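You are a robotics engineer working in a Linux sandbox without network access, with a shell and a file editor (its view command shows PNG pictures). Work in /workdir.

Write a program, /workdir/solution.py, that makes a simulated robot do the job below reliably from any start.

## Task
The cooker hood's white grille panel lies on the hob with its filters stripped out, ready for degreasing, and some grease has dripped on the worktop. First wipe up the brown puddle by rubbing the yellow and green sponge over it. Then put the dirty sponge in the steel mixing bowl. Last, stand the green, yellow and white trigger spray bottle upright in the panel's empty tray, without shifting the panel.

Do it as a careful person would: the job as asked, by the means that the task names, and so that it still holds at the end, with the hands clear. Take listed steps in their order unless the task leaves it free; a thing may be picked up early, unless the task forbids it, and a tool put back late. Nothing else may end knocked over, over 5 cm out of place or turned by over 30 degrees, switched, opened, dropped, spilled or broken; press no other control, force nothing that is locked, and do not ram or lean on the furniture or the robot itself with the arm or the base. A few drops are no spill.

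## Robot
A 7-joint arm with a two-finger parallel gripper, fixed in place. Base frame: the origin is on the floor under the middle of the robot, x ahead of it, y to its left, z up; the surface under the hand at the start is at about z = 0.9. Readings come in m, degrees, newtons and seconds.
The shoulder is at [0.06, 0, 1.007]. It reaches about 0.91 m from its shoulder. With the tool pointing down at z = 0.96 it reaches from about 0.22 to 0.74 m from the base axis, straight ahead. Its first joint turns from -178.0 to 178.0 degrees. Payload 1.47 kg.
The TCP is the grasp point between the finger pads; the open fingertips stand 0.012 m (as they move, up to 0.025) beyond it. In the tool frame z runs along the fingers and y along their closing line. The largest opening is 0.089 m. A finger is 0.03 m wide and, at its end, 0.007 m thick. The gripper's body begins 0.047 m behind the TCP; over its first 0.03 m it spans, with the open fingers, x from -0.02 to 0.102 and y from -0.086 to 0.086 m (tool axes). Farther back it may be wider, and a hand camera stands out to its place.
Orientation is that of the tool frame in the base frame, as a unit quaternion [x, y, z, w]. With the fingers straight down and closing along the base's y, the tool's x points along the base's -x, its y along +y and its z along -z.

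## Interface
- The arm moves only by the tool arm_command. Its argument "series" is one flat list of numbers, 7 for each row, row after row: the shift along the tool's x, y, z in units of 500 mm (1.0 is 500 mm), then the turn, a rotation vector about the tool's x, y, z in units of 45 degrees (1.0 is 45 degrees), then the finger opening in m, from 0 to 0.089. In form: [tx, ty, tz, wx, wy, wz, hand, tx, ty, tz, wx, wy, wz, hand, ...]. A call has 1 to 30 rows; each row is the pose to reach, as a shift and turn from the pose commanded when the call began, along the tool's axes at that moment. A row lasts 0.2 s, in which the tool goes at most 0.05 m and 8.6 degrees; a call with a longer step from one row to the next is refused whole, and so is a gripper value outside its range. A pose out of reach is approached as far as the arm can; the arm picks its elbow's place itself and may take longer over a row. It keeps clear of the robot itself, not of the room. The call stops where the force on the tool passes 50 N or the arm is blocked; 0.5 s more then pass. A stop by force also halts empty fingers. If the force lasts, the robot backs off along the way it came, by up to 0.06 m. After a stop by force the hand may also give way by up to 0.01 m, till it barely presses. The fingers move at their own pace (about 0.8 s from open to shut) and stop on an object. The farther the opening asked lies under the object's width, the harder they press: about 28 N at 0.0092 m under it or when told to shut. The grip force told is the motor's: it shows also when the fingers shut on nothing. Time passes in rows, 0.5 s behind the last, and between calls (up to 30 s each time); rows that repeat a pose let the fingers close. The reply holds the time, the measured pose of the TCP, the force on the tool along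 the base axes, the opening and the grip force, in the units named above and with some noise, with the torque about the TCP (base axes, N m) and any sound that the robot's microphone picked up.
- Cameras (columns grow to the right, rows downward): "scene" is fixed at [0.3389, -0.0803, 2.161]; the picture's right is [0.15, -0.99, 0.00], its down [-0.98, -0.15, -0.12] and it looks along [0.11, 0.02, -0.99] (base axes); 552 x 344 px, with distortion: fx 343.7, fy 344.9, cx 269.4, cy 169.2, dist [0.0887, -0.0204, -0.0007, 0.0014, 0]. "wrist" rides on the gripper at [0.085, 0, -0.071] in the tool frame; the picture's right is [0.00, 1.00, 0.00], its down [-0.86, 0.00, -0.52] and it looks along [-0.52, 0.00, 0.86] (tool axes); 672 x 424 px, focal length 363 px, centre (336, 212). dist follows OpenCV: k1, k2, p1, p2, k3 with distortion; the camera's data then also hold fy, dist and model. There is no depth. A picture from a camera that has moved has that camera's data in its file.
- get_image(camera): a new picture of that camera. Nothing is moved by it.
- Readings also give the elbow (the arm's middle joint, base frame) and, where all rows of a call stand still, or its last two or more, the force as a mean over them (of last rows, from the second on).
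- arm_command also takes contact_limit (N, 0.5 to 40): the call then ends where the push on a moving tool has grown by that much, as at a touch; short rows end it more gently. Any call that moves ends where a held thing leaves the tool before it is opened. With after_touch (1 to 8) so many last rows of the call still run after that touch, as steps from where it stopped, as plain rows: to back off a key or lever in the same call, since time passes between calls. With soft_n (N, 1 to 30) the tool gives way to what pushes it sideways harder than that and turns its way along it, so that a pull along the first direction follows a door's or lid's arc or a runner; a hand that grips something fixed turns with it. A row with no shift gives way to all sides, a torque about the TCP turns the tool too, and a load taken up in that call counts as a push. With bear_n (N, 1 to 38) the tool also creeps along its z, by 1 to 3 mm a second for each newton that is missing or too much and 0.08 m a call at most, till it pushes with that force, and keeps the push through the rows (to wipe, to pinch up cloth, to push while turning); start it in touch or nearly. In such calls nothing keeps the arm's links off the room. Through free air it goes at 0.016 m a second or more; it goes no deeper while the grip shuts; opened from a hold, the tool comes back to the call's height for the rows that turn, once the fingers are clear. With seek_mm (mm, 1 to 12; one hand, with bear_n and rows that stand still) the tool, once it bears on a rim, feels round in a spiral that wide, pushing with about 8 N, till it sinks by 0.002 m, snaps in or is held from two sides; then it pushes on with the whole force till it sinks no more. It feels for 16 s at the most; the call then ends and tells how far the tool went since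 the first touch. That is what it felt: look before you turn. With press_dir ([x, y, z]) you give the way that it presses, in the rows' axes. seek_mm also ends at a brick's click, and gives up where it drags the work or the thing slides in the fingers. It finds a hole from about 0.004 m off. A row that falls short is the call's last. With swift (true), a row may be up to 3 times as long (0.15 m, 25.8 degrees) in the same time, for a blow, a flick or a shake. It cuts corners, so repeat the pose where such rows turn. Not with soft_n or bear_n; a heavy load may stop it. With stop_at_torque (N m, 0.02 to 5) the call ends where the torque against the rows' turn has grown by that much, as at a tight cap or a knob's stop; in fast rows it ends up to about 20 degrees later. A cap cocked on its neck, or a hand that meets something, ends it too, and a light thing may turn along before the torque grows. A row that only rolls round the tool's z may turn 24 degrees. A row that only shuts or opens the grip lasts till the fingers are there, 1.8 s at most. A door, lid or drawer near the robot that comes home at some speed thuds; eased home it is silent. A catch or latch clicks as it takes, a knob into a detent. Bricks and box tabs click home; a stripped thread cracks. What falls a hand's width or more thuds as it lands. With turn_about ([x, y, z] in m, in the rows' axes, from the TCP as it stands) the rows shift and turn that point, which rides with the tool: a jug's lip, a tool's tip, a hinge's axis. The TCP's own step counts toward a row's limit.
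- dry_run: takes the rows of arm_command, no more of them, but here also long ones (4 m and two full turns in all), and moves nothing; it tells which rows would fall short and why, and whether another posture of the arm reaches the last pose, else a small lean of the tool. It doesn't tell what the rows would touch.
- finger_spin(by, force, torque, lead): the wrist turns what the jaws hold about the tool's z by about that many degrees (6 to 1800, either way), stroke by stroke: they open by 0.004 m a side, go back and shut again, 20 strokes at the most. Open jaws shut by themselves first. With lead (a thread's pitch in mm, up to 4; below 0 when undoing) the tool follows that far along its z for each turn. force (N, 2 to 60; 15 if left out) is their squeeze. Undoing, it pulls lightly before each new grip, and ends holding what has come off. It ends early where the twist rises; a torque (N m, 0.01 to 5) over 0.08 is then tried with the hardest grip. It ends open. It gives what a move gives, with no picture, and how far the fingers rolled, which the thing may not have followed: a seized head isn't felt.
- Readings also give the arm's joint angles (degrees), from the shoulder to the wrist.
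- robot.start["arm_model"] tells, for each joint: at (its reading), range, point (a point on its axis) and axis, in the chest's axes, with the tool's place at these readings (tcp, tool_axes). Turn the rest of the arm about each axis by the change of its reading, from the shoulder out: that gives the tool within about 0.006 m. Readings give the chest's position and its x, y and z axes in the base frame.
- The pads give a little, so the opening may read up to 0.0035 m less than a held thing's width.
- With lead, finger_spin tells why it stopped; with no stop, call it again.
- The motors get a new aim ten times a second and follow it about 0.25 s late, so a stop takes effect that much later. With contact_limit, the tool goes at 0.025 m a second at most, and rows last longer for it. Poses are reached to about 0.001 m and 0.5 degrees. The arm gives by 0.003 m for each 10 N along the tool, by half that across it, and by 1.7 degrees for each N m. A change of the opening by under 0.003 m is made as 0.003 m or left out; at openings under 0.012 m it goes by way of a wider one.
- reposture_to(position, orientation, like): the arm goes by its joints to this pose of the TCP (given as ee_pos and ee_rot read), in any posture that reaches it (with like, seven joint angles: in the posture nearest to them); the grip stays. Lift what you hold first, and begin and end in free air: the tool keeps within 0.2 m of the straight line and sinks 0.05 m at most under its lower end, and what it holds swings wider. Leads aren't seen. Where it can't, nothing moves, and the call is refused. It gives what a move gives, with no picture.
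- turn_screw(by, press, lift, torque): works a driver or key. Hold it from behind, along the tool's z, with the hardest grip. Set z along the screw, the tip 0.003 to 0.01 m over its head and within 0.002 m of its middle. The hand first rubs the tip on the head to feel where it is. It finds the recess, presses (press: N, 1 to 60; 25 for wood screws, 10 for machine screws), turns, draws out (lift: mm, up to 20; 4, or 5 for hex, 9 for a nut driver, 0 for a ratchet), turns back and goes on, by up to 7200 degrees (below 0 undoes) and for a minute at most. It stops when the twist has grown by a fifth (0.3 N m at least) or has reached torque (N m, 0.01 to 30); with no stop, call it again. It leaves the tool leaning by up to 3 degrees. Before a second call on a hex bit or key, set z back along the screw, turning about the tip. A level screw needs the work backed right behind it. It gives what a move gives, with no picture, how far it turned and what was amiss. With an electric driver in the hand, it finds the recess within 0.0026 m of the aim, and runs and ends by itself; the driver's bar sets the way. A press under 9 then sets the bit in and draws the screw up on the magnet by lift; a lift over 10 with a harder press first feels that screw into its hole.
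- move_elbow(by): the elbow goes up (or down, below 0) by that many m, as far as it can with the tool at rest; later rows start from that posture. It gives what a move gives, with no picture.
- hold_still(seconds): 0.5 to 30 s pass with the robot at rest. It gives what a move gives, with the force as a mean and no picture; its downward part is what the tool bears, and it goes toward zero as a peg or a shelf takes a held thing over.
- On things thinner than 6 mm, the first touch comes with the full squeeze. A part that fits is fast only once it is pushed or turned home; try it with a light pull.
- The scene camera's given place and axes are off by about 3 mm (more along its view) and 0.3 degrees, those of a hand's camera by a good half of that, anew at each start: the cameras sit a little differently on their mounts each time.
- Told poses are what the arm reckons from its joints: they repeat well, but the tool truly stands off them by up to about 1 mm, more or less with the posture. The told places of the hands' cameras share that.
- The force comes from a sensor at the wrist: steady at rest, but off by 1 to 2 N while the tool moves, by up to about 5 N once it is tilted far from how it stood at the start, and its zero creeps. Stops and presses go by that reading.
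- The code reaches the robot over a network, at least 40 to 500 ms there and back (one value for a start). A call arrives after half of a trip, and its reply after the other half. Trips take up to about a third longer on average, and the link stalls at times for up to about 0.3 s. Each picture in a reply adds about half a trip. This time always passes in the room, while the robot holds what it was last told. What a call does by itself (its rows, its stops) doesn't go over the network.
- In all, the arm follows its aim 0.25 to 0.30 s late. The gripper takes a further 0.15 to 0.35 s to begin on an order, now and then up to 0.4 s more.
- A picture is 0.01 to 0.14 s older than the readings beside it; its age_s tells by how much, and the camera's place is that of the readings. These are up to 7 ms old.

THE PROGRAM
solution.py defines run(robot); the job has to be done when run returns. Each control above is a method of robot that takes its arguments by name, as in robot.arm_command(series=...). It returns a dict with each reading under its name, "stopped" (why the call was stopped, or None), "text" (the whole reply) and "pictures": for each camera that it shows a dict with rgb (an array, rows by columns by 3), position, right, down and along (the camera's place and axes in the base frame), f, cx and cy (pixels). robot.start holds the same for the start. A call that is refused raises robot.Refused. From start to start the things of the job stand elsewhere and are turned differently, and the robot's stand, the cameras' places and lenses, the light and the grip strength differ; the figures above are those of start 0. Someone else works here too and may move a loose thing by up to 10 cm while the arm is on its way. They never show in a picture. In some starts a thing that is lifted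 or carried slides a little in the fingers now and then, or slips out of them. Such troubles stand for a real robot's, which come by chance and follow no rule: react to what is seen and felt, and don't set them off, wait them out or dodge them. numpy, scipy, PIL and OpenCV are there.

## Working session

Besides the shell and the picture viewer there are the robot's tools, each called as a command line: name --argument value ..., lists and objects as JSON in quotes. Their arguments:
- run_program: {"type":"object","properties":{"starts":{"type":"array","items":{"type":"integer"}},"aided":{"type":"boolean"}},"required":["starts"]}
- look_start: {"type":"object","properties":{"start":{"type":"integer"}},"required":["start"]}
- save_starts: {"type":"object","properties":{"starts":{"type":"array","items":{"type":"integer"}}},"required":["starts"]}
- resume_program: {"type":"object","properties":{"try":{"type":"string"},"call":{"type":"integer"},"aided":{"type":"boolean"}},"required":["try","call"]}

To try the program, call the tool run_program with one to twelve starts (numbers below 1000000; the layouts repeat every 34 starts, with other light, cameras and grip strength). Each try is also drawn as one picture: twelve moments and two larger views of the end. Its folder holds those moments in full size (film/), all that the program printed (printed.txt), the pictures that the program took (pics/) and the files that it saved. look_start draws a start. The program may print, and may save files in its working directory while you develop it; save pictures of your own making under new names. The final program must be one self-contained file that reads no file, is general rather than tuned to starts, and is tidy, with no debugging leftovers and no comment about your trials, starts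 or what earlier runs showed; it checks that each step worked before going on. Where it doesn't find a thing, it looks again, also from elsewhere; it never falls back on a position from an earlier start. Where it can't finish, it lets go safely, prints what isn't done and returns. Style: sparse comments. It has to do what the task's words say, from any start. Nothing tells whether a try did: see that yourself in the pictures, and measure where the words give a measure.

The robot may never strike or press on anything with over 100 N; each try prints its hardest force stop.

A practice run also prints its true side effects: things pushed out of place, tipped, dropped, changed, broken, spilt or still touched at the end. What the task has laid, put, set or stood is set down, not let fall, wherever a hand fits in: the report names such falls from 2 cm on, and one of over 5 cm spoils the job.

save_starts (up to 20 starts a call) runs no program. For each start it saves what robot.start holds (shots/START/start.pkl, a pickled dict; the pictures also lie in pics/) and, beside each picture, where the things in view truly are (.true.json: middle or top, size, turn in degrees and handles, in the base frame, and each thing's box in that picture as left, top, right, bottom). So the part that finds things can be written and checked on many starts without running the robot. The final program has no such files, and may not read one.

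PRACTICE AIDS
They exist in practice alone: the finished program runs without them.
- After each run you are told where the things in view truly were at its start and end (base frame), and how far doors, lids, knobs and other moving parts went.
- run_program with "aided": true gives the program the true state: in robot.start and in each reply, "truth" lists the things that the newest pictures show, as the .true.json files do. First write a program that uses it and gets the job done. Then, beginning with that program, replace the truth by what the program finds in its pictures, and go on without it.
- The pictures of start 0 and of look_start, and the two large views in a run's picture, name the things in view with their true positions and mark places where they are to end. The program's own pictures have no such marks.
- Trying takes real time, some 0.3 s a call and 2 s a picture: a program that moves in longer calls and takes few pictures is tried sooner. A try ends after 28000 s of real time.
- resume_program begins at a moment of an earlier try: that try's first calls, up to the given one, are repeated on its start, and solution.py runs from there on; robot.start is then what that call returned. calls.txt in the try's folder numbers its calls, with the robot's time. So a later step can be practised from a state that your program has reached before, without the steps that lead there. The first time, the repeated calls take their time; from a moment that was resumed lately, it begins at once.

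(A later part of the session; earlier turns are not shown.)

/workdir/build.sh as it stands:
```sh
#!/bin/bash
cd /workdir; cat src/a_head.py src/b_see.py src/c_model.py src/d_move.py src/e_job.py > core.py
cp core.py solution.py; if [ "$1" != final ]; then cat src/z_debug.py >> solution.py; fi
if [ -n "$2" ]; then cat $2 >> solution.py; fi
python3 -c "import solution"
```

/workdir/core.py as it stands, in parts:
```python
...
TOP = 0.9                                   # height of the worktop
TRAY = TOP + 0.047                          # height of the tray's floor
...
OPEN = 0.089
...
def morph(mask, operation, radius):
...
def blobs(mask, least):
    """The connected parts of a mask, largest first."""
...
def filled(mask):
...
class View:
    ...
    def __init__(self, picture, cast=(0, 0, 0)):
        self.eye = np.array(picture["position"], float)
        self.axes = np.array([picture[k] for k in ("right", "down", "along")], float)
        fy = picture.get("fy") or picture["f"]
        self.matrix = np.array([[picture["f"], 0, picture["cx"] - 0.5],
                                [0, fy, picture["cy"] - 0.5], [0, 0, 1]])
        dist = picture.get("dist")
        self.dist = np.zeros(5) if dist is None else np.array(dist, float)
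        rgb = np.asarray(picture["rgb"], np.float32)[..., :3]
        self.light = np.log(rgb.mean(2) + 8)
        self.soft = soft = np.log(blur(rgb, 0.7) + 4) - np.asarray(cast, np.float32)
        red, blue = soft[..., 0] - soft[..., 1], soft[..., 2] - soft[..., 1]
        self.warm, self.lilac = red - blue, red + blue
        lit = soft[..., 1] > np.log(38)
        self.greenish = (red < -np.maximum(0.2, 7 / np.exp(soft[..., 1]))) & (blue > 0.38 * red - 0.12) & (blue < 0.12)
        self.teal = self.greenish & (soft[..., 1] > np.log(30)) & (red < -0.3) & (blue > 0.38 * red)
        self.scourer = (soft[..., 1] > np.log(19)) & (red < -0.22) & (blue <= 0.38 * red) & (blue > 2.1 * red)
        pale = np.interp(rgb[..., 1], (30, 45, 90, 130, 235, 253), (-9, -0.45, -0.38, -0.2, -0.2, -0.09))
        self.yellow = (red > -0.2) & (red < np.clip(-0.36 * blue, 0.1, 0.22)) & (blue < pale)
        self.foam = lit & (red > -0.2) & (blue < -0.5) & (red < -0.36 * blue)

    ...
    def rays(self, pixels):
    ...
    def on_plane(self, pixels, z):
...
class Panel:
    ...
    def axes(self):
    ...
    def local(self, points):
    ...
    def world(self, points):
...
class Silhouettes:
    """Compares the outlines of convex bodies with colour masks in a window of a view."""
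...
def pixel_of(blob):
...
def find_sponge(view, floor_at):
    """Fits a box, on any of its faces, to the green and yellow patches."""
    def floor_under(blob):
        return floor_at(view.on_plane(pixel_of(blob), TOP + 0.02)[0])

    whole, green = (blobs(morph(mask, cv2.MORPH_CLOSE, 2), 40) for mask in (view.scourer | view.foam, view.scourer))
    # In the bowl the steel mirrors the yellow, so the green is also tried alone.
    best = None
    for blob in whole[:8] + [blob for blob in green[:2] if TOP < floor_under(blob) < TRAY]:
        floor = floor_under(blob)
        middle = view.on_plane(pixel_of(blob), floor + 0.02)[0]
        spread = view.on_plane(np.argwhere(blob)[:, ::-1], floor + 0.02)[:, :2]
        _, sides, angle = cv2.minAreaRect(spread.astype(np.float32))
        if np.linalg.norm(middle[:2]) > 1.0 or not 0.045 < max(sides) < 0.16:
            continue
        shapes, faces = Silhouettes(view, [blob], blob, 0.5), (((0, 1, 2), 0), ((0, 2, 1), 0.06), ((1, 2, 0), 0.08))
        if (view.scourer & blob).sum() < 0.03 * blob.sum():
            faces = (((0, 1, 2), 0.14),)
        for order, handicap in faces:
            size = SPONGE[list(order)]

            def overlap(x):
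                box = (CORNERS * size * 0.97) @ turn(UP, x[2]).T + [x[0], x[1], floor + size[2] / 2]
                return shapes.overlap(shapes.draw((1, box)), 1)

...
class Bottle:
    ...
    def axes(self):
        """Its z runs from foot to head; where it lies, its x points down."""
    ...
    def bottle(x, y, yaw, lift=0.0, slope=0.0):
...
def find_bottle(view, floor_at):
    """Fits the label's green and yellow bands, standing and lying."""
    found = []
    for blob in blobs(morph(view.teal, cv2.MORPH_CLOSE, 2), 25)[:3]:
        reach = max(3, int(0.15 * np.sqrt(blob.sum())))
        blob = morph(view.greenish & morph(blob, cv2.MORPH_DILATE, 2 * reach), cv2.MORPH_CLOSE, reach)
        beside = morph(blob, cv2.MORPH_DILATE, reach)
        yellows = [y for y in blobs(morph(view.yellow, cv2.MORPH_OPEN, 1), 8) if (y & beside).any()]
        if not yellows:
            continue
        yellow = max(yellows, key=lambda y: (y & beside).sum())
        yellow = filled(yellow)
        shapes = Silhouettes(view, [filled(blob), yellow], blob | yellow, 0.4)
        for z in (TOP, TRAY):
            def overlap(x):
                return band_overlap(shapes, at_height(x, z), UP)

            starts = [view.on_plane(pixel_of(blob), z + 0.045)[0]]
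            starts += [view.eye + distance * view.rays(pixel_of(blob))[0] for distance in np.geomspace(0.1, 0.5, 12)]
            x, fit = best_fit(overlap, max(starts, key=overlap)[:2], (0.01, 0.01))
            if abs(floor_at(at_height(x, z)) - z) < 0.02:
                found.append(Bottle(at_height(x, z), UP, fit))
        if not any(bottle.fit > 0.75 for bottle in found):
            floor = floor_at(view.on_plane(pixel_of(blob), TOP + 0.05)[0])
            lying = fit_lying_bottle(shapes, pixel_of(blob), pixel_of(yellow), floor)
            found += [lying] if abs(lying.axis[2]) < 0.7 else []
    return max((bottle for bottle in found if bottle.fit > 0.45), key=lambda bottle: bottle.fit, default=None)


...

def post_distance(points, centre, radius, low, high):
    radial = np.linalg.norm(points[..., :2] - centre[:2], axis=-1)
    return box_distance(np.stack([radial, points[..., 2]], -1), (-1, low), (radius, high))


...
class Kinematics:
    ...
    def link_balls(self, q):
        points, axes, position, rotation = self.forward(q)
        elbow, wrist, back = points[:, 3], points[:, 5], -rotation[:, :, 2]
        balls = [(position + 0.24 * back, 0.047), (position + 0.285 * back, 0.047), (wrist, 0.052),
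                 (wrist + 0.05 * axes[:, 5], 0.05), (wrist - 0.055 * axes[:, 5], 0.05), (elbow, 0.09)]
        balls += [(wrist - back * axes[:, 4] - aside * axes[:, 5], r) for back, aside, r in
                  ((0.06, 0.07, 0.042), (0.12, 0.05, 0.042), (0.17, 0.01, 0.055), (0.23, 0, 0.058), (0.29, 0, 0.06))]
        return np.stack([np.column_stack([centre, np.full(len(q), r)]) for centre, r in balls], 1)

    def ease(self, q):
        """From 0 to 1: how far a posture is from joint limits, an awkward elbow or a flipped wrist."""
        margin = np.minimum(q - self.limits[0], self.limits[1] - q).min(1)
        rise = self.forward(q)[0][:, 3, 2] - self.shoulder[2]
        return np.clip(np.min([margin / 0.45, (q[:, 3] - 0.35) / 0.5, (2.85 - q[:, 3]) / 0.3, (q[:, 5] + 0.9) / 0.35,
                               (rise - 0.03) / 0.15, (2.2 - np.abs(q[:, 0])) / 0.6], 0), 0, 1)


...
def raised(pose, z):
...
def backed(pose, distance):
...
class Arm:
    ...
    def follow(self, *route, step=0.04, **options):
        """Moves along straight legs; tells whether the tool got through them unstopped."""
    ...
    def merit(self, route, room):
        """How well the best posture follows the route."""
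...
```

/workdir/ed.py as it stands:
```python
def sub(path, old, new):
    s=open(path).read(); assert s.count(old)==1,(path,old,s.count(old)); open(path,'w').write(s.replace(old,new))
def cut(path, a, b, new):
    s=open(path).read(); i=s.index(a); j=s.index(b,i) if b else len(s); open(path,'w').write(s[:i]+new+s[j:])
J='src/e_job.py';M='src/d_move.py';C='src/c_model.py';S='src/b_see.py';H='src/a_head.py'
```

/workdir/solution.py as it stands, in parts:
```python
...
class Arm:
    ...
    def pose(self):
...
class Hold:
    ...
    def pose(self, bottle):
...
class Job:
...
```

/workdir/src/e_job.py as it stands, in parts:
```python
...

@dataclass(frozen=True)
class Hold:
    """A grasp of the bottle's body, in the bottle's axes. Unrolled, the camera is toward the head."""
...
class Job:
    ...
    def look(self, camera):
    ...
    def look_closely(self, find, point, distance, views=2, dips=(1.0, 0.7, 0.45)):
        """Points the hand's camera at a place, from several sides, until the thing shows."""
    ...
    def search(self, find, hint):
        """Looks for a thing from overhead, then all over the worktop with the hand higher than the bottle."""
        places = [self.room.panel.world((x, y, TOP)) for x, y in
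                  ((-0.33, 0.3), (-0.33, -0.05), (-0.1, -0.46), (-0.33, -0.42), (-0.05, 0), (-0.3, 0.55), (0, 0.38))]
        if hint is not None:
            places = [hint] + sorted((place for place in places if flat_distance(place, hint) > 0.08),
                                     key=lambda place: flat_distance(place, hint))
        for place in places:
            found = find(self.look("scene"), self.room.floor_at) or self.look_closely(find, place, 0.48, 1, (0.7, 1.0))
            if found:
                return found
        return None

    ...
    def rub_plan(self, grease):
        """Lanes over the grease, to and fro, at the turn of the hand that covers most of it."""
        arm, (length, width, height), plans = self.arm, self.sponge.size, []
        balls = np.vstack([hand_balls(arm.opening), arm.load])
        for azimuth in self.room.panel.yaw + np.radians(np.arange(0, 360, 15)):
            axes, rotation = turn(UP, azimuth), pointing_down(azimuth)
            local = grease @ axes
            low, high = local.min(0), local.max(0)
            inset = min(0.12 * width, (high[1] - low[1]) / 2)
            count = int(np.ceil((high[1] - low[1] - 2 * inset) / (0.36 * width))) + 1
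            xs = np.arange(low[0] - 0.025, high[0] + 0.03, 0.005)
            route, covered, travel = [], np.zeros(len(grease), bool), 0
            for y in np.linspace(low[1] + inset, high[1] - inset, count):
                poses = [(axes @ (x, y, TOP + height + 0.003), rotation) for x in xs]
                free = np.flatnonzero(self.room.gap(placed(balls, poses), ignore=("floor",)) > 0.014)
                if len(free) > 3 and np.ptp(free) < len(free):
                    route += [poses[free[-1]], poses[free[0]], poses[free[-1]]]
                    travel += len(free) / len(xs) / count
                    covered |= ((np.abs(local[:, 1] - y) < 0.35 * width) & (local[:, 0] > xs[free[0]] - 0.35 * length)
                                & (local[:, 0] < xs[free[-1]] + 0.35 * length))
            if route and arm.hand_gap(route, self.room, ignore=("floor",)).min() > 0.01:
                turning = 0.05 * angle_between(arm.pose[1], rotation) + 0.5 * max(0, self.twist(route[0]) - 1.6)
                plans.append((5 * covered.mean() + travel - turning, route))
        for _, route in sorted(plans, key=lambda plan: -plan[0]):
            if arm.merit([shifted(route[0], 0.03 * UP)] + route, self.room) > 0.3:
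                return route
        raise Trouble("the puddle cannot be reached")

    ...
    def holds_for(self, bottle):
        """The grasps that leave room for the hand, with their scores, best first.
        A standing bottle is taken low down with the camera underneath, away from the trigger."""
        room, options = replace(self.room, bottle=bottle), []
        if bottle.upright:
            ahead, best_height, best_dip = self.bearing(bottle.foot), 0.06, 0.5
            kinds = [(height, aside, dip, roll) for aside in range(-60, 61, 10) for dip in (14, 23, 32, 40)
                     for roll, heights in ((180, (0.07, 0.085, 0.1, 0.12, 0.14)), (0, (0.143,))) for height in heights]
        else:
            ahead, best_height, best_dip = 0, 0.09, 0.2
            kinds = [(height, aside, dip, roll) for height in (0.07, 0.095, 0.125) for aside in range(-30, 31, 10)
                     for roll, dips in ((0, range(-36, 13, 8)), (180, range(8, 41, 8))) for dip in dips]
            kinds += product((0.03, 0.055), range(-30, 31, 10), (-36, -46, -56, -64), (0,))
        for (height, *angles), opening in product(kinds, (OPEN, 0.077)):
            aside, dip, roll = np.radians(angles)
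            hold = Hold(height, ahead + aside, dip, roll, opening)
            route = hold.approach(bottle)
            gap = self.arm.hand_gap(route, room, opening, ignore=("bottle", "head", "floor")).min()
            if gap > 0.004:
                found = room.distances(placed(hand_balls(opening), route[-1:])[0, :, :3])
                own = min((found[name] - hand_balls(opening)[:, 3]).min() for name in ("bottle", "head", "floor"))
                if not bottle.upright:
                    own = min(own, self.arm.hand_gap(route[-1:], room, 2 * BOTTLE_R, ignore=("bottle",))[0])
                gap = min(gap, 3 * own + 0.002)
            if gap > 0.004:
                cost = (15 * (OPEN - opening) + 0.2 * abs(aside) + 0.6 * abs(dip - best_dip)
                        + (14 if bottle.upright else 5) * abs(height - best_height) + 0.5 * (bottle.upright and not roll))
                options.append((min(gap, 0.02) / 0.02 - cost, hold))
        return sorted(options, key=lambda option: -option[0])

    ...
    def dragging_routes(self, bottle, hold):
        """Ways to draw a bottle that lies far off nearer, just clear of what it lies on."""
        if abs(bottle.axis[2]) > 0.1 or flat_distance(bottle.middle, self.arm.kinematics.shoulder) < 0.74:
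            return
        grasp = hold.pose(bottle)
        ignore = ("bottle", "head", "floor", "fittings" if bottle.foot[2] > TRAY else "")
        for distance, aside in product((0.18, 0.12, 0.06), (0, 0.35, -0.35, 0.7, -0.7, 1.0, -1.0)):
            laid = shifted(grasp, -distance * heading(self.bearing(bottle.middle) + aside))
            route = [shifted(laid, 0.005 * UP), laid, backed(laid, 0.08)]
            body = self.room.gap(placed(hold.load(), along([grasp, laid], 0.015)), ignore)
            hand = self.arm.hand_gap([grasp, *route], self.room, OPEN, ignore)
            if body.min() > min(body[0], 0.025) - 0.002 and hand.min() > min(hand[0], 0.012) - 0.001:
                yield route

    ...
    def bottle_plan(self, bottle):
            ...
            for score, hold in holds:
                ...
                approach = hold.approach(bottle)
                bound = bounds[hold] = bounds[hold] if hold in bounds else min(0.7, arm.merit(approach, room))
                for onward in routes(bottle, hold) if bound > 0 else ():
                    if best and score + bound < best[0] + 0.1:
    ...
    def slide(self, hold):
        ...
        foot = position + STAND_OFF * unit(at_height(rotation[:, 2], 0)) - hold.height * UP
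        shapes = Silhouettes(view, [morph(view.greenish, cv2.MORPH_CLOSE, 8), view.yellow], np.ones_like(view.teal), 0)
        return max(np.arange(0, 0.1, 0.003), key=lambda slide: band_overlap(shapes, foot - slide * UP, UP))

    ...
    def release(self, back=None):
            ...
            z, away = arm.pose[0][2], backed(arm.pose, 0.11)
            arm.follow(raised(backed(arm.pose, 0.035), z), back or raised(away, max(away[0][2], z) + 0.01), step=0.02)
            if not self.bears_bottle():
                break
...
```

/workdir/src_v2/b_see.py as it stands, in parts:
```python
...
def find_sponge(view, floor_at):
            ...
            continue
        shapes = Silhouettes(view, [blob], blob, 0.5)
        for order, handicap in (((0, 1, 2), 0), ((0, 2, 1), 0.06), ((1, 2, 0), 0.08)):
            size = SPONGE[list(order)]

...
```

```bash
cd /workdir && python3 - <<'E'
from ed import *
cut(C,'def post_distance','@dataclass\nclass Room','')
sub(S,'''        self.greenish = (red < -np.maximum(0.2, 7 / np.exp(soft[..., 1]))) & (blue > 0.38 * red - 0.12) & (blue < 0.12)
        self.teal = self.greenish & (soft[..., 1] > np.log(30)) & (red < -0.3) & (blue > 0.38 * red)
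        self.scourer = (soft[..., 1] > np.log(19)) & (red < -0.22) & (blue <= 0.38 * red) & (blue > 2.1 * red)
''','''        self.greenish = (red < -np.maximum(0.2, 7 / level)) & (blue > 0.38 * red - 0.12) & (blue < 0.12)
        self.teal = self.greenish & (level > 30) & (red < -0.3) & (blue > 0.38 * red)
        self.scourer = (level > 19) & (red < -0.22) & (blue <= 0.38 * red) & (blue > 2.1 * red)
''')
sub(S,'''        lit = soft[..., 1] > np.log(38)
''','''        level = np.exp(soft[..., 1])
''')
sub(S,'self.foam = lit & (red','self.foam = (level > 38) & (red')
sub(S,'''            starts = [view.on_plane(pixel_of(blob), z + 0.045)[0]]
            starts += [view.eye + distance * view.rays(pixel_of(blob))[0] for distance in np.geomspace(0.1, 0.5, 12)]
''','''            starts = [view.on_plane(pixel_of(blob), z + 0.045)[0],
                      *(view.eye + np.geomspace(0.1, 0.5, 12)[:, None] * view.rays(pixel_of(blob)))]
''')
sub(S,'''        yellow = max(yellows, key=lambda y: (y & beside).sum())
        yellow = filled(yellow)
''','''        yellow = filled(max(yellows, key=lambda y: (y & beside).sum()))
''')
sub(S,'''    whole, green = (blobs(morph(mask, cv2.MORPH_CLOSE, 2), 40) for mask in (view.scourer | view.foam, view.scourer))
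    # In the bowl the steel mirrors the yellow, so the green is also tried alone.
''','''    # In the bowl the steel mirrors the yellow, so the green is also tried alone.
    whole = blobs(morph(view.scourer | view.foam, cv2.MORPH_CLOSE, 2), 40)
    green = blobs(morph(view.scourer, cv2.MORPH_CLOSE, 2), 40)
''')
sub(S,'''        shapes, faces = Silhouettes(view, [blob], blob, 0.5), (((0, 1, 2), 0), ((0, 2, 1), 0.06), ((1, 2, 0), 0.08))
''','''        shapes = Silhouettes(view, [blob], blob, 0.5)
        faces = (((0, 1, 2), 0), ((0, 2, 1), 0.06), ((1, 2, 0), 0.08))
''')
sub(C,'''        balls += [(wrist - back * axes[:, 4] - aside * axes[:, 5], r) for back, aside, r in
                  ((0.06, 0.07, 0.042), (0.12, 0.05, 0.042), (0.17, 0.01, 0.055), (0.23, 0, 0.058), (0.29, 0, 0.06))]
''','''        forearm = (0.06, 0.07, 0.042), (0.12, 0.05, 0.042), (0.17, 0.01, 0.055), (0.23, 0, 0.058), (0.29, 0, 0.06)
        balls += [(wrist - up * axes[:, 4] - aside * axes[:, 5], r) for up, aside, r in forearm]
''')
sub(C,'''        return np.clip(np.min([margin / 0.45, (q[:, 3] - 0.35) / 0.5, (2.85 - q[:, 3]) / 0.3, (q[:, 5] + 0.9) / 0.35,
                               (rise - 0.03) / 0.15, (2.2 - np.abs(q[:, 0])) / 0.6], 0), 0, 1)
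''','''        slack = [margin / 0.45, (q[:, 3] - 0.35) / 0.5, (2.85 - q[:, 3]) / 0.3, (q[:, 5] + 0.9) / 0.35,
                 (rise - 0.03) / 0.15, (2.2 - np.abs(q[:, 0])) / 0.6]
        return np.clip(np.min(slack, 0), 0, 1)
''')
sub(J,'''        places = [self.room.panel.world((x, y, TOP)) for x, y in
                  ((-0.33, 0.3), (-0.33, -0.05), (-0.1, -0.46), (-0.33, -0.42), (-0.05, 0), (-0.3, 0.55), (0, 0.38))]
''','''        spread = (-0.33, 0.3), (-0.33, -0.05), (-0.1, -0.46), (-0.33, -0.42), (-0.05, 0), (-0.3, 0.55), (0, 0.38)
        places = [self.room.panel.world((x, y, TOP)) for x, y in spread]
''')
sub(J,'''            found = find(self.look("scene"), self.room.floor_at) or self.look_closely(find, place, 0.48, 1, (0.7, 1.0))
''','''            found = (find(self.look("scene"), self.room.floor_at)
                     or self.look_closely(find, place, 0.48, views=1, dips=(0.7, 1.0)))
''')
sub(J,'''                    covered |= ((np.abs(local[:, 1] - y) < 0.35 * width) & (local[:, 0] > xs[free[0]] - 0.35 * length)
                                & (local[:, 0] < xs[free[-1]] + 0.35 * length))
''','''                    beyond = np.maximum(xs[free[0]] - local[:, 0], local[:, 0] - xs[free[-1]])
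                    covered |= (np.abs(local[:, 1] - y) < 0.35 * width) & (beyond < 0.35 * length)
''')
sub(J,'''            kinds = [(height, aside, dip, roll) for aside in range(-60, 61, 10) for dip in (14, 23, 32, 40)
                     for roll, heights in ((180, (0.07, 0.085, 0.1, 0.12, 0.14)), (0, (0.143,))) for height in heights]
''','''            levels = [(height, 180) for height in (0.07, 0.085, 0.1, 0.12, 0.14)] + [(0.143, 0)]
            kinds = [(height, aside, dip, roll) for aside in range(-60, 61, 10) for dip in (14, 23, 32, 40)
                     for height, roll in levels]
''')
sub(J,'''                cost = (15 * (OPEN - opening) + 0.2 * abs(aside) + 0.6 * abs(dip - best_dip)
                        + (14 if bottle.upright else 5) * abs(height - best_height) + 0.5 * (bottle.upright and not roll))
''','''                cost = (15 * (OPEN - opening) + 0.2 * abs(aside) + 0.6 * abs(dip - best_dip)
                        + (14 if bottle.upright else 5) * abs(height - best_height)
                        + 0.5 * (bottle.upright and not roll))
''')
sub(J,'''        ignore = ("bottle", "head", "floor", "fittings" if bottle.foot[2] > TRAY else "")
''','''        ignore = ["bottle", "head", "floor"]
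        if bottle.foot[2] > TRAY:
            ignore.append("fittings")
''')
sub(J,'''                bound = bounds[hold] = bounds[hold] if hold in bounds else min(0.7, arm.merit(approach, room))
''','''                if hold not in bounds:
                    bounds[hold] = min(0.7, arm.merit(approach, room))
                bound = bounds[hold]
''')
sub(J,'''        shapes = Silhouettes(view, [morph(view.greenish, cv2.MORPH_CLOSE, 8), view.yellow], np.ones_like(view.teal), 0)
''','''        masks = morph(view.greenish, cv2.MORPH_CLOSE, 8), view.yellow
        shapes = Silhouettes(view, masks, np.ones_like(view.yellow), 0)
''')
sub(J,'''            arm.follow(raised(backed(arm.pose, 0.035), z), back or raised(away, max(away[0][2], z) + 0.01), step=0.02)
''','''            away = back or raised(away, max(away[0][2], z) + 0.01)
            arm.follow(raised(backed(arm.pose, 0.035), z), away, step=0.02)
''')
E
./build.sh; awk 'length>116 {print FILENAME":"FNR": "length}' src/[a-e]*.py; ls *.py src/ tests 2>/dev/null; cat tsee.py | head -50
```

```text
core.py
ed.py
lib0.py
mm.py
mont.py
res.py
solution.py
t_bottle.py
t_drop.py
t_resume.py
t_resume_b.py
t_slip.py
t_topple.py
tcal.py
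tcarry.py
tdist.py
tfit.py
tlie.py
tlow.py
tmask.py
tplan.py
tprof.py
tregrasp.py
tsee.py
tstat.py
vis.py

src/:
a_head.py
b_see.py
c_model.py
d_move.py
e_job.py
z_debug.py
import sys,time
exec(open('src/a_head.py').read()+open('src/b_see.py').read())
from vis import truth,start
cam=sys.argv[1];what=sys.argv[2].split(',')
rng=range(100) if len(sys.argv)<4 else [int(x) for x in sys.argv[3:]]
DBG=[]
E={k:[] for k in what};tm={k:0 for k in what}
for s in rng:
    T=truth(s);pic=start(s)['pictures'][cam];t=T['grille panel tray']
    P=Panel(np.array(t['top']),np.radians(t['yaw']+90))
    v=View(pic,colour_cast(pic,P));v0=View(pic,colour_cast(pic))
    bowl=np.array(T['steel mixing bowl']['centre'])
    for k in what:
        t0=time.time();e=None
        if k=='panel':
            p=find_panel(v0)
            if p:e=list(P.local(p.centre)[:2]*1000)+[np.degrees(p.yaw-P.yaw)*10]
        if k=='wall':
            w=find_wall(v,P)
            if w:e=[(w+.627)*1000]
        if k=='bowl':
            b=find_bowl(v,P)
            if b is not None:e=list((b-bowl)[:2]*1000)
        if k=='puddle':
            p=find_puddle(v,P,bowl)
            if p is not None:e=list((P.local(p.mean(0))[:2]-[-.335,.1])*1000)+[len(p)*.09-50]
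        if k=='sponge':
            p=find_sponge(v,lambda p:TOP);c=np.array(T['sponge']['corners'])
            d=max([c[1]-c[0],c[2]-c[1]],key=np.linalg.norm)
            if p:e=list((p.centre-T['sponge']['centre'])[:2]*1000)+[(np.degrees(p.yaw-np.arctan2(d[1],d[0]))+90)%180-90,(p.size[2]-.031)*1000,p.fit*100-85]
        if k=='bottle':
            p=find_bottle(v,lambda p:TOP);B=T['degreaser spray bottle'];b=np.array(B['centre'])+.0095*heading(np.radians(B['yaw']))
            if p:e=list((p.foot-b)[:2]*1000)+[100*(1-p.axis[2]),p.fit*100-75]
        tm[k]+=time.time()-t0
        E[k].append((s,e))
np.set_printoptions(precision=1,suppress=True,linewidth=200)
for k,v in E.items():
    a=np.array([e for s,e in v if e is not None])
    print(k,'t %.2f'%(tm[k]/len(v)),'missing',[s for s,e in v if e is None])
    if len(a):
        print('  med',np.median(a,0),'sd',a.std(0))
        print('  bad',[(s,np.round(e).astype(int).tolist()) for s,e in v if e is not None and (np.abs(e-np.median(a,0)).max()>18 or len(rng)<20)][:25])

if DBG:print(np.sort(np.round(np.array(DBG)*100)).astype(int))
```

```bash
cd /workdir && (timeout 500 python3 - scene panel,bowl,puddle,sponge,bottle < tsee.py) 2>&1 | tail -20; cat t_topple.py; cat t_bottle.py
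```

```text
panel t 0.09 missing []
  med [-2.  -1.  -1.1] sd [4.8 4.5 1.6]
  bad []
bowl t 0.05 missing []
  med [-0.6 -0.1] sd [4.2 3.7]
  bad []
puddle t 0.04 missing []
  med [0.4 0.8 0.4] sd [5.5 5.7 7.4]
  bad [(80, [2, 26, -32]), (82, [-20, -5, -35]), (87, [18, 26, -40])]
sponge t 0.04 missing []
  med [1.  2.6 0.1 0.  6.2] sd [5.1 4.8 1.4 0.  3. ]
  bad []
bottle t 0.04 missing [15, 24, 33, 66, 86, 90]
  med [-0.3  0.3  0.   1.3] sd [4.9 4.5 0.  4.9]
  bad [(78, [1, 5, 0, -19])]


import zlib
def _toppling(robot):
    rng = np.random.default_rng(zlib.crc32(np.asarray(robot.start["pictures"]["scene"]["rgb"]).tobytes()) + SEED)
    real, count, when = Arm.follow, [0], rng.choice(WHEN)
    def follow(arm, *route, step=0.04, **o):
        names = [x.name for x in _tb.extract_stack()]
        if 'move_upright' not in names or 'follow' in names[:-1]:
            return real(arm, *route, step=step, **o)
        count[0] += 1
        if count[0] != when:
            return real(arm, *route, step=step, **o)
        poses = along([arm.pose, *route], 0.005, 0.14)
        p, r = poses[int(rng.uniform(0.2, 0.99) * len(poses))]
        real(arm, (p, r), step=0.018)
        real(arm, (p, turn(unit(np.cross(UP, r[:, 2])), 0.36) @ r), step=0.018)
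        arm.state = robot.arm_command(series=([0.0] * 6 + [0.089]) * 8)
        arm.state = robot.arm_command(series=[0.0] * 6 + [arm.opening])
        print('topple', when, np.round(arm.pose[0], 2), arm.state["gripper_width"], arm.state["gripper_force"])
        return False
    Arm.follow = follow
    job = Job(robot); job.survey()
    for last in (False, True):
        try:
            job.stand_bottle_in_tray(); break
        except (Trouble, robot.Refused) as t:
            print('trouble', t); job.withdraw(False)
_run = _toppling


_sl = Job.slide
def _slide(self, hold):
    s = _sl(self, hold); _Spy.log.append(f'      slide {s:.3f} {hold.height} {np.degrees(hold.dip):.0f}'); return s
Job.slide = _slide
def _bottle_only(robot):
    job = Job(robot); job.survey()
    for last in (False, True):
        try:
            job.stand_bottle_in_tray(); break
        except (Trouble, robot.Refused) as t:
            print('trouble', t); job.withdraw(False)
_run = _bottle_only
```

```bash
cd /workdir && tail -5 runs/031_start*/solution.py | head -12; ls -d runs/031*; cat > /tmp/t_lay.py <<'E'


SEED, WHEN = 0, (2, 3)
_laid = [False]
_tr, _dr, _lr, _cb = Job.tray_routes, Job.dragging_routes, Job.laying_routes, Job.carry_bottle
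Job.tray_routes = lambda s, b, h: _tr(s, b, h) if b.upright or _laid[0] else iter(())
Job.dragging_routes = lambda s, b, h: _dr(s, b, h) if _laid[0] else iter(())
def _carry(s, b, h, o):
    r = _cb(s, b, h, o)
    if not b.upright and not _laid[0]:
        _laid[0] = True; print('laid', r, np.round(s.arm.pose[0], 3))
    return r
Job.carry_bottle = _carry
E
cat t_topple.py >> /tmp/t_lay.py; grep -n '^SEED\|^WHEN' runs/031_start*/solution.py | head -3; ./build.sh dbg /tmp/t_lay.py
```

```text
runs/031_start10
runs/031_start13
runs/031_start17
runs/031_start25
runs/031_start9
runs/031_start10/solution.py:1535:SEED=1; WHEN=(2,2,3,6)
runs/031_start13/solution.py:1535:SEED=1; WHEN=(2,2,3,6)
runs/031_start17/solution.py:1535:SEED=1; WHEN=(2,2,3,6)tail: option used in invalid context -- 5
```

run_program --starts '[10,13,17,25]'

```text
start 10: the program ran to its end; ended at 132 s after 60 calls; force stops 0; side effects: sponge was laid on the spill, not wiped over it; picture: runs/033_start10/film.png
truly, at the start (base frame, m): sponge middle [0.499, 0.362, 0.916]; steel mixing bowl middle [0.419, -0.202, 0.962], turned 92.0 degrees; degreaser spray bottle middle [0.673, -0.545, 1.019], turned 61.0 degrees; grille panel tray top [0.81, -0.05, 0.947], turned -90.0 degrees; oven temperature dial middle [0.297, -0.248, 0.806], turned to 0.0 degrees (shut 0.0, open 260.0)
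truly, at the end (base frame, m): sponge middle [0.514, 0.391, 0.916]; steel mixing bowl middle [0.419, -0.202, 0.962], turned 92.0 degrees; degreaser spray bottle middle [0.818, -0.039, 1.067], turned -69.0 degrees; grille panel tray top [0.81, -0.05, 0.947], turned -90.0 degrees; spray trigger middle [0.81, -0.016, 1.153], turned to -0.0 degrees (shut 0.0, open 20.0); small burner cap middle [0.735, -0.128, 0.924], turned -90.0 degrees; hood grille panel middle [0.832, -0.05, 0.998], turned -90.0 degrees; large burner cap middle [0.735, 0.085, 0.924], turned -90.0 degrees; right pan support middle [0.848, -0.133, 0.925], turned -90.0 degrees; left pan support middle [0.85, 0.084, 0.925], turned -90.0 degrees; front right knob middle [0.743, -0.312, 0.92], turned to 0.0 degrees (shut 0.0, open 170.0); medium burner cap middle [0.96, -0.128, 0.924], turned -90.0 degrees; back left knob middle [0.821, -0.312, 0.92], turned to 0.0 degrees (shut 0.0, open 170.0); medium burner cap middle [0.96, 0.085, 0.924], turned -90.0 degrees; back right knob middle [0.899, -0.312, 0.92], turned to 0.0 degrees (shut 0.0, open 170.0); left slide bolt middle [1.039, -0.294, 1.038], slid to 0.0 (shut 0.0, open 0.012)
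truly, parts that move: oven temperature dial turns from 0 (shut) to 260 (open) degrees: 0 at the start, 0 to 0 on the way, 0 at the end; front left knob turns from 0 (shut) to 170 (open) degrees: 0 at the start, 0 to 0 on the way, 0 at the end; kitchen door turns from 0 (shut) to 90 (open) degrees: 90 at the start, 90 to 90 on the way, 90 at the end; front right knob turns from 0 (shut) to 170 (open) degrees: 0 at the start, 0 to 0 on the way, 0 at the end; back left knob turns from 0 (shut) to 170 (open) degrees: 0 at the start, 0 to 0 on the way, 0 at the end; spray trigger turns from 0 (shut) to 20 (open) degrees: -0 at the start, -0 to -0 on the way, -0 at the end; back right knob turns from 0 (shut) to 170 (open) degrees: 0 at the start, 0 to 0 on the way, 0 at the end; left slide bolt slides from 0 (shut) to 12 (open) mm: 0 at the start, 0 to 0 on the way, 0 at the end
topple 3 [ 0.7  -0.42  1.01] 0.0486 0.0
laid True [0.481 0.134 0.941]

start 13: the program ran to its end; ended at 119 s after 47 calls; force stops 0; side effects: sponge was laid on the spill, not wiped over it; picture: runs/033_start13/film.png
truly, at the start (base frame, m): sponge middle [0.47, 0.304, 0.916]; steel mixing bowl middle [0.41, -0.18, 0.962], turned -90.0 degrees; degreaser spray bottle middle [0.713, -0.527, 1.019], turned 45.0 degrees; grille panel tray top [0.76, 0.0, 0.947], turned -90.0 degrees; oven mode dial middle [0.247, 0.142, 0.806], turned to 0.0 degrees (shut 0.0, open 270.0)
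truly, at the end (base frame, m): sponge middle [0.47, 0.303, 0.916]; steel mixing bowl middle [0.411, -0.18, 0.962], turned -92.0 degrees; degreaser spray bottle middle [0.756, -0.011, 1.067], turned 60.0 degrees; spray trigger middle [0.744, -0.033, 1.153], turned to -0.0 degrees (shut 0.0, open 20.0); small burner cap middle [0.685, -0.078, 0.924], turned -90.0 degrees; hood grille panel middle [0.782, 0.0, 0.998], turned -90.0 degrees; large burner cap middle [0.685, 0.135, 0.924], turned -90.0 degrees; right pan support middle [0.798, -0.083, 0.925], turned -90.0 degrees; left pan support middle [0.8, 0.134, 0.925], turned -90.0 degrees; medium burner cap middle [0.91, -0.078, 0.924], turned -90.0 degrees; medium burner cap middle [0.91, 0.135, 0.924], turned -90.0 degrees; left slide bolt middle [0.989, -0.244, 1.038], slid to -0.0 (shut 0.0, open 0.012); right slide bolt middle [0.989, 0.244, 1.038], slid to 0.0 (shut 0.0, open 0.012)
truly, parts that move: oven mode dial turns from 0 (shut) to 270 (open) degrees: 0 at the start, 0 to 0 on the way, 0 at the end; kitchen door turns from 0 (shut) to 90 (open) degrees: 90 at the start, 90 to 90 on the way, 90 at the end; back right knob turns from 0 (shut) to 170 (open) degrees: 0 at the start, 0 to 0 on the way, 0 at the end; spray trigger turns from 0 (shut) to 20 (open) degrees: -0 at the start, -0 to -0 on the way, -0 at the end; back left knob turns from 0 (shut) to 170 (open) degrees: 0 at the start, 0 to 0 on the way, 0 at the end; oven temperature dial turns from 0 (shut) to 260 (open) degrees: 0 at the start, 0 to 0 on the way, 0 at the end; left slide bolt slides from 0 (shut) to 12 (open) mm: -0 at the start, -0 to -0 on the way, -0 at the end; right slide bolt slides from 0 (shut) to 12 (open) mm: 0 at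 the start, 0 to 0 on the way, 0 at the end
topple 3 [ 0.72 -0.42  1.05] 0.0483 0.0
laid True [0.433 0.075 0.942]

start 17: the program ran to its end; ended at 57 s after 31 calls; force stops 0; side effects: sponge was laid on the spill, not wiped over it; picture: runs/033_start17/film.png
truly, at the start (base frame, m): sponge middle [0.531, 0.294, 0.916]; steel mixing bowl middle [0.46, -0.23, 0.962], turned -90.0 degrees; degreaser spray bottle middle [0.637, -0.579, 1.019], turned -137.0 degrees; grille panel tray top [0.81, -0.05, 0.947], turned -90.0 degrees
truly, at the end (base frame, m): sponge middle [0.531, 0.294, 0.916]; steel mixing bowl middle [0.46, -0.23, 0.962], turned -90.0 degrees; degreaser spray bottle middle [0.784, -0.036, 1.067], turned -89.0 degrees; spray trigger middle [0.784, -0.012, 1.153], turned to -0.0 degrees (shut 0.0, open 20.0); small burner cap middle [0.735, -0.128, 0.924], turned -90.0 degrees; hood grille panel middle [0.832, -0.05, 0.998], turned -90.0 degrees; large burner cap middle [0.735, 0.085, 0.924], turned -90.0 degrees; right pan support middle [0.848, -0.133, 0.925], turned -90.0 degrees; left pan support middle [0.85, 0.084, 0.925], turned -90.0 degrees; medium burner cap middle [0.96, -0.128, 0.924], turned -90.0 degrees; medium burner cap middle [0.96, 0.085, 0.924], turned -90.0 degrees; back right knob middle [0.899, -0.312, 0.92], turned to 0.0 degrees (shut 0.0, open 170.0); left slide bolt middle [1.039, -0.294, 1.038], slid to 0.0 (shut 0.0, open 0.012); right slide bolt middle [1.039, 0.194, 1.038], slid to 0.0 (shut 0.0, open 0.012)
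truly, parts that move: spray trigger turns from 0 (shut) to 20 (open) degrees: -0 at the start, -0 to -0 on the way, -0 at the end; front right knob turns from 0 (shut) to 170 (open) degrees: 0 at the start, 0 to 0 on the way, 0 at the end; kitchen door turns from 0 (shut) to 90 (open) degrees: 90 at the start, 90 to 90 on the way, 90 at the end; oven temperature dial turns from 0 (shut) to 260 (open) degrees: 0 at the start, 0 to 0 on the way, 0 at the end; back right knob turns from 0 (shut) to 170 (open) degrees: 0 at the start, 0 to 0 on the way, 0 at the end; left slide bolt slides from 0 (shut) to 12 (open) mm: 0 at the start, 0 to 0 on the way, 0 at the end; right slide bolt slides from 0 (shut) to 12 (open) mm: 0 at the start, 0 to 0 on the way, 0 at the end
topple 3 [ 0.66 -0.49  1.06] 0.0624 26.1

start 25: the program ran to its end; ended at 55 s after 31 calls; force stops 0; side effects: sponge was laid on the spill, not wiped over it; picture: runs/033_start25/film.png
truly, at the start (base frame, m): sponge middle [0.783, 0.079, 0.916]; steel mixing bowl middle [0.309, -0.216, 0.962], turned -43.0 degrees; degreaser spray bottle middle [0.437, -0.669, 1.019], turned 126.0 degrees; grille panel tray top [0.82, -0.254, 0.947], turned -135.0 degrees
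truly, at the end (base frame, m): sponge middle [0.783, 0.079, 0.916]; steel mixing bowl middle [0.309, -0.216, 0.962], turned -43.0 degrees; degreaser spray bottle middle [0.803, -0.253, 1.067], turned 175.0 degrees; small burner cap middle [0.712, -0.257, 0.924], turned -135.0 degrees; hood grille panel middle [0.836, -0.27, 0.998], turned -135.0 degrees; right pan support middle [0.789, -0.34, 0.925], turned -135.0 degrees; large burner cap middle [0.863, -0.106, 0.924], turned -135.0 degrees; front left knob middle [0.533, -0.337, 0.92], turned to 0.0 degrees (shut 0.0, open 170.0); front right knob middle [0.588, -0.392, 0.92], turned to 0.0 degrees (shut 0.0, open 170.0); back left knob middle [0.643, -0.447, 0.92], turned to 0.0 degrees (shut 0.0, open 170.0); left pan support middle [0.944, -0.188, 0.925], turned -135.0 degrees; medium burner cap middle [0.871, -0.416, 0.924], turned -135.0 degrees; back right knob middle [0.698, -0.503, 0.92], turned to 0.0 degrees (shut 0.0, open 170.0); medium burner cap middle [1.022, -0.265, 0.924], turned -135.0 degrees; left slide bolt middle [0.81, -0.589, 1.038], slid to 0.0 (shut 0.0, open 0.012)
truly, parts that move: kitchen door turns from 0 (shut) to 90 (open) degrees: 90 at the start, 90 to 90 on the way, 90 at the end; front left knob turns from 0 (shut) to 170 (open) degrees: 0 at the start, 0 to 0 on the way, 0 at the end; front right knob turns from 0 (shut) to 170 (open) degrees: 0 at the start, 0 to 0 on the way, 0 at the end; back left knob turns from 0 (shut) to 170 (open) degrees: 0 at the start, 0 to 0 on the way, 0 at the end; back right knob turns from 0 (shut) to 170 (open) degrees: 0 at the start, 0 to 0 on the way, 0 at the end; left slide bolt slides from 0 (shut) to 12 (open) mm: 0 at the start,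 0 to 0 on the way, 0 at the end; spray trigger turns from 0 (shut) to 20 (open) degrees: -0 at the start, -0 to -0 on the way, -0 at the end
topple 2 [ 0.55 -0.51  1.  ] 0.0576 24.1
```

```bash
cd /workdir && ./build.sh final && cmp core.py solution.py && grep -n "open(\|pickle\|truth\|print(" solution.py; wc -l solution.py; md5sum solution.py
```

```text
1202:                    print("Not done: pushing the bowl back to its place.")
1485:        print(f"Nothing is done: {trouble}.")
1497:                    print(f"Not done: {name}; {trouble}.")
1497 solution.py
1b8c1045a5562aa8c02702ebfa955a82  solution.py
```

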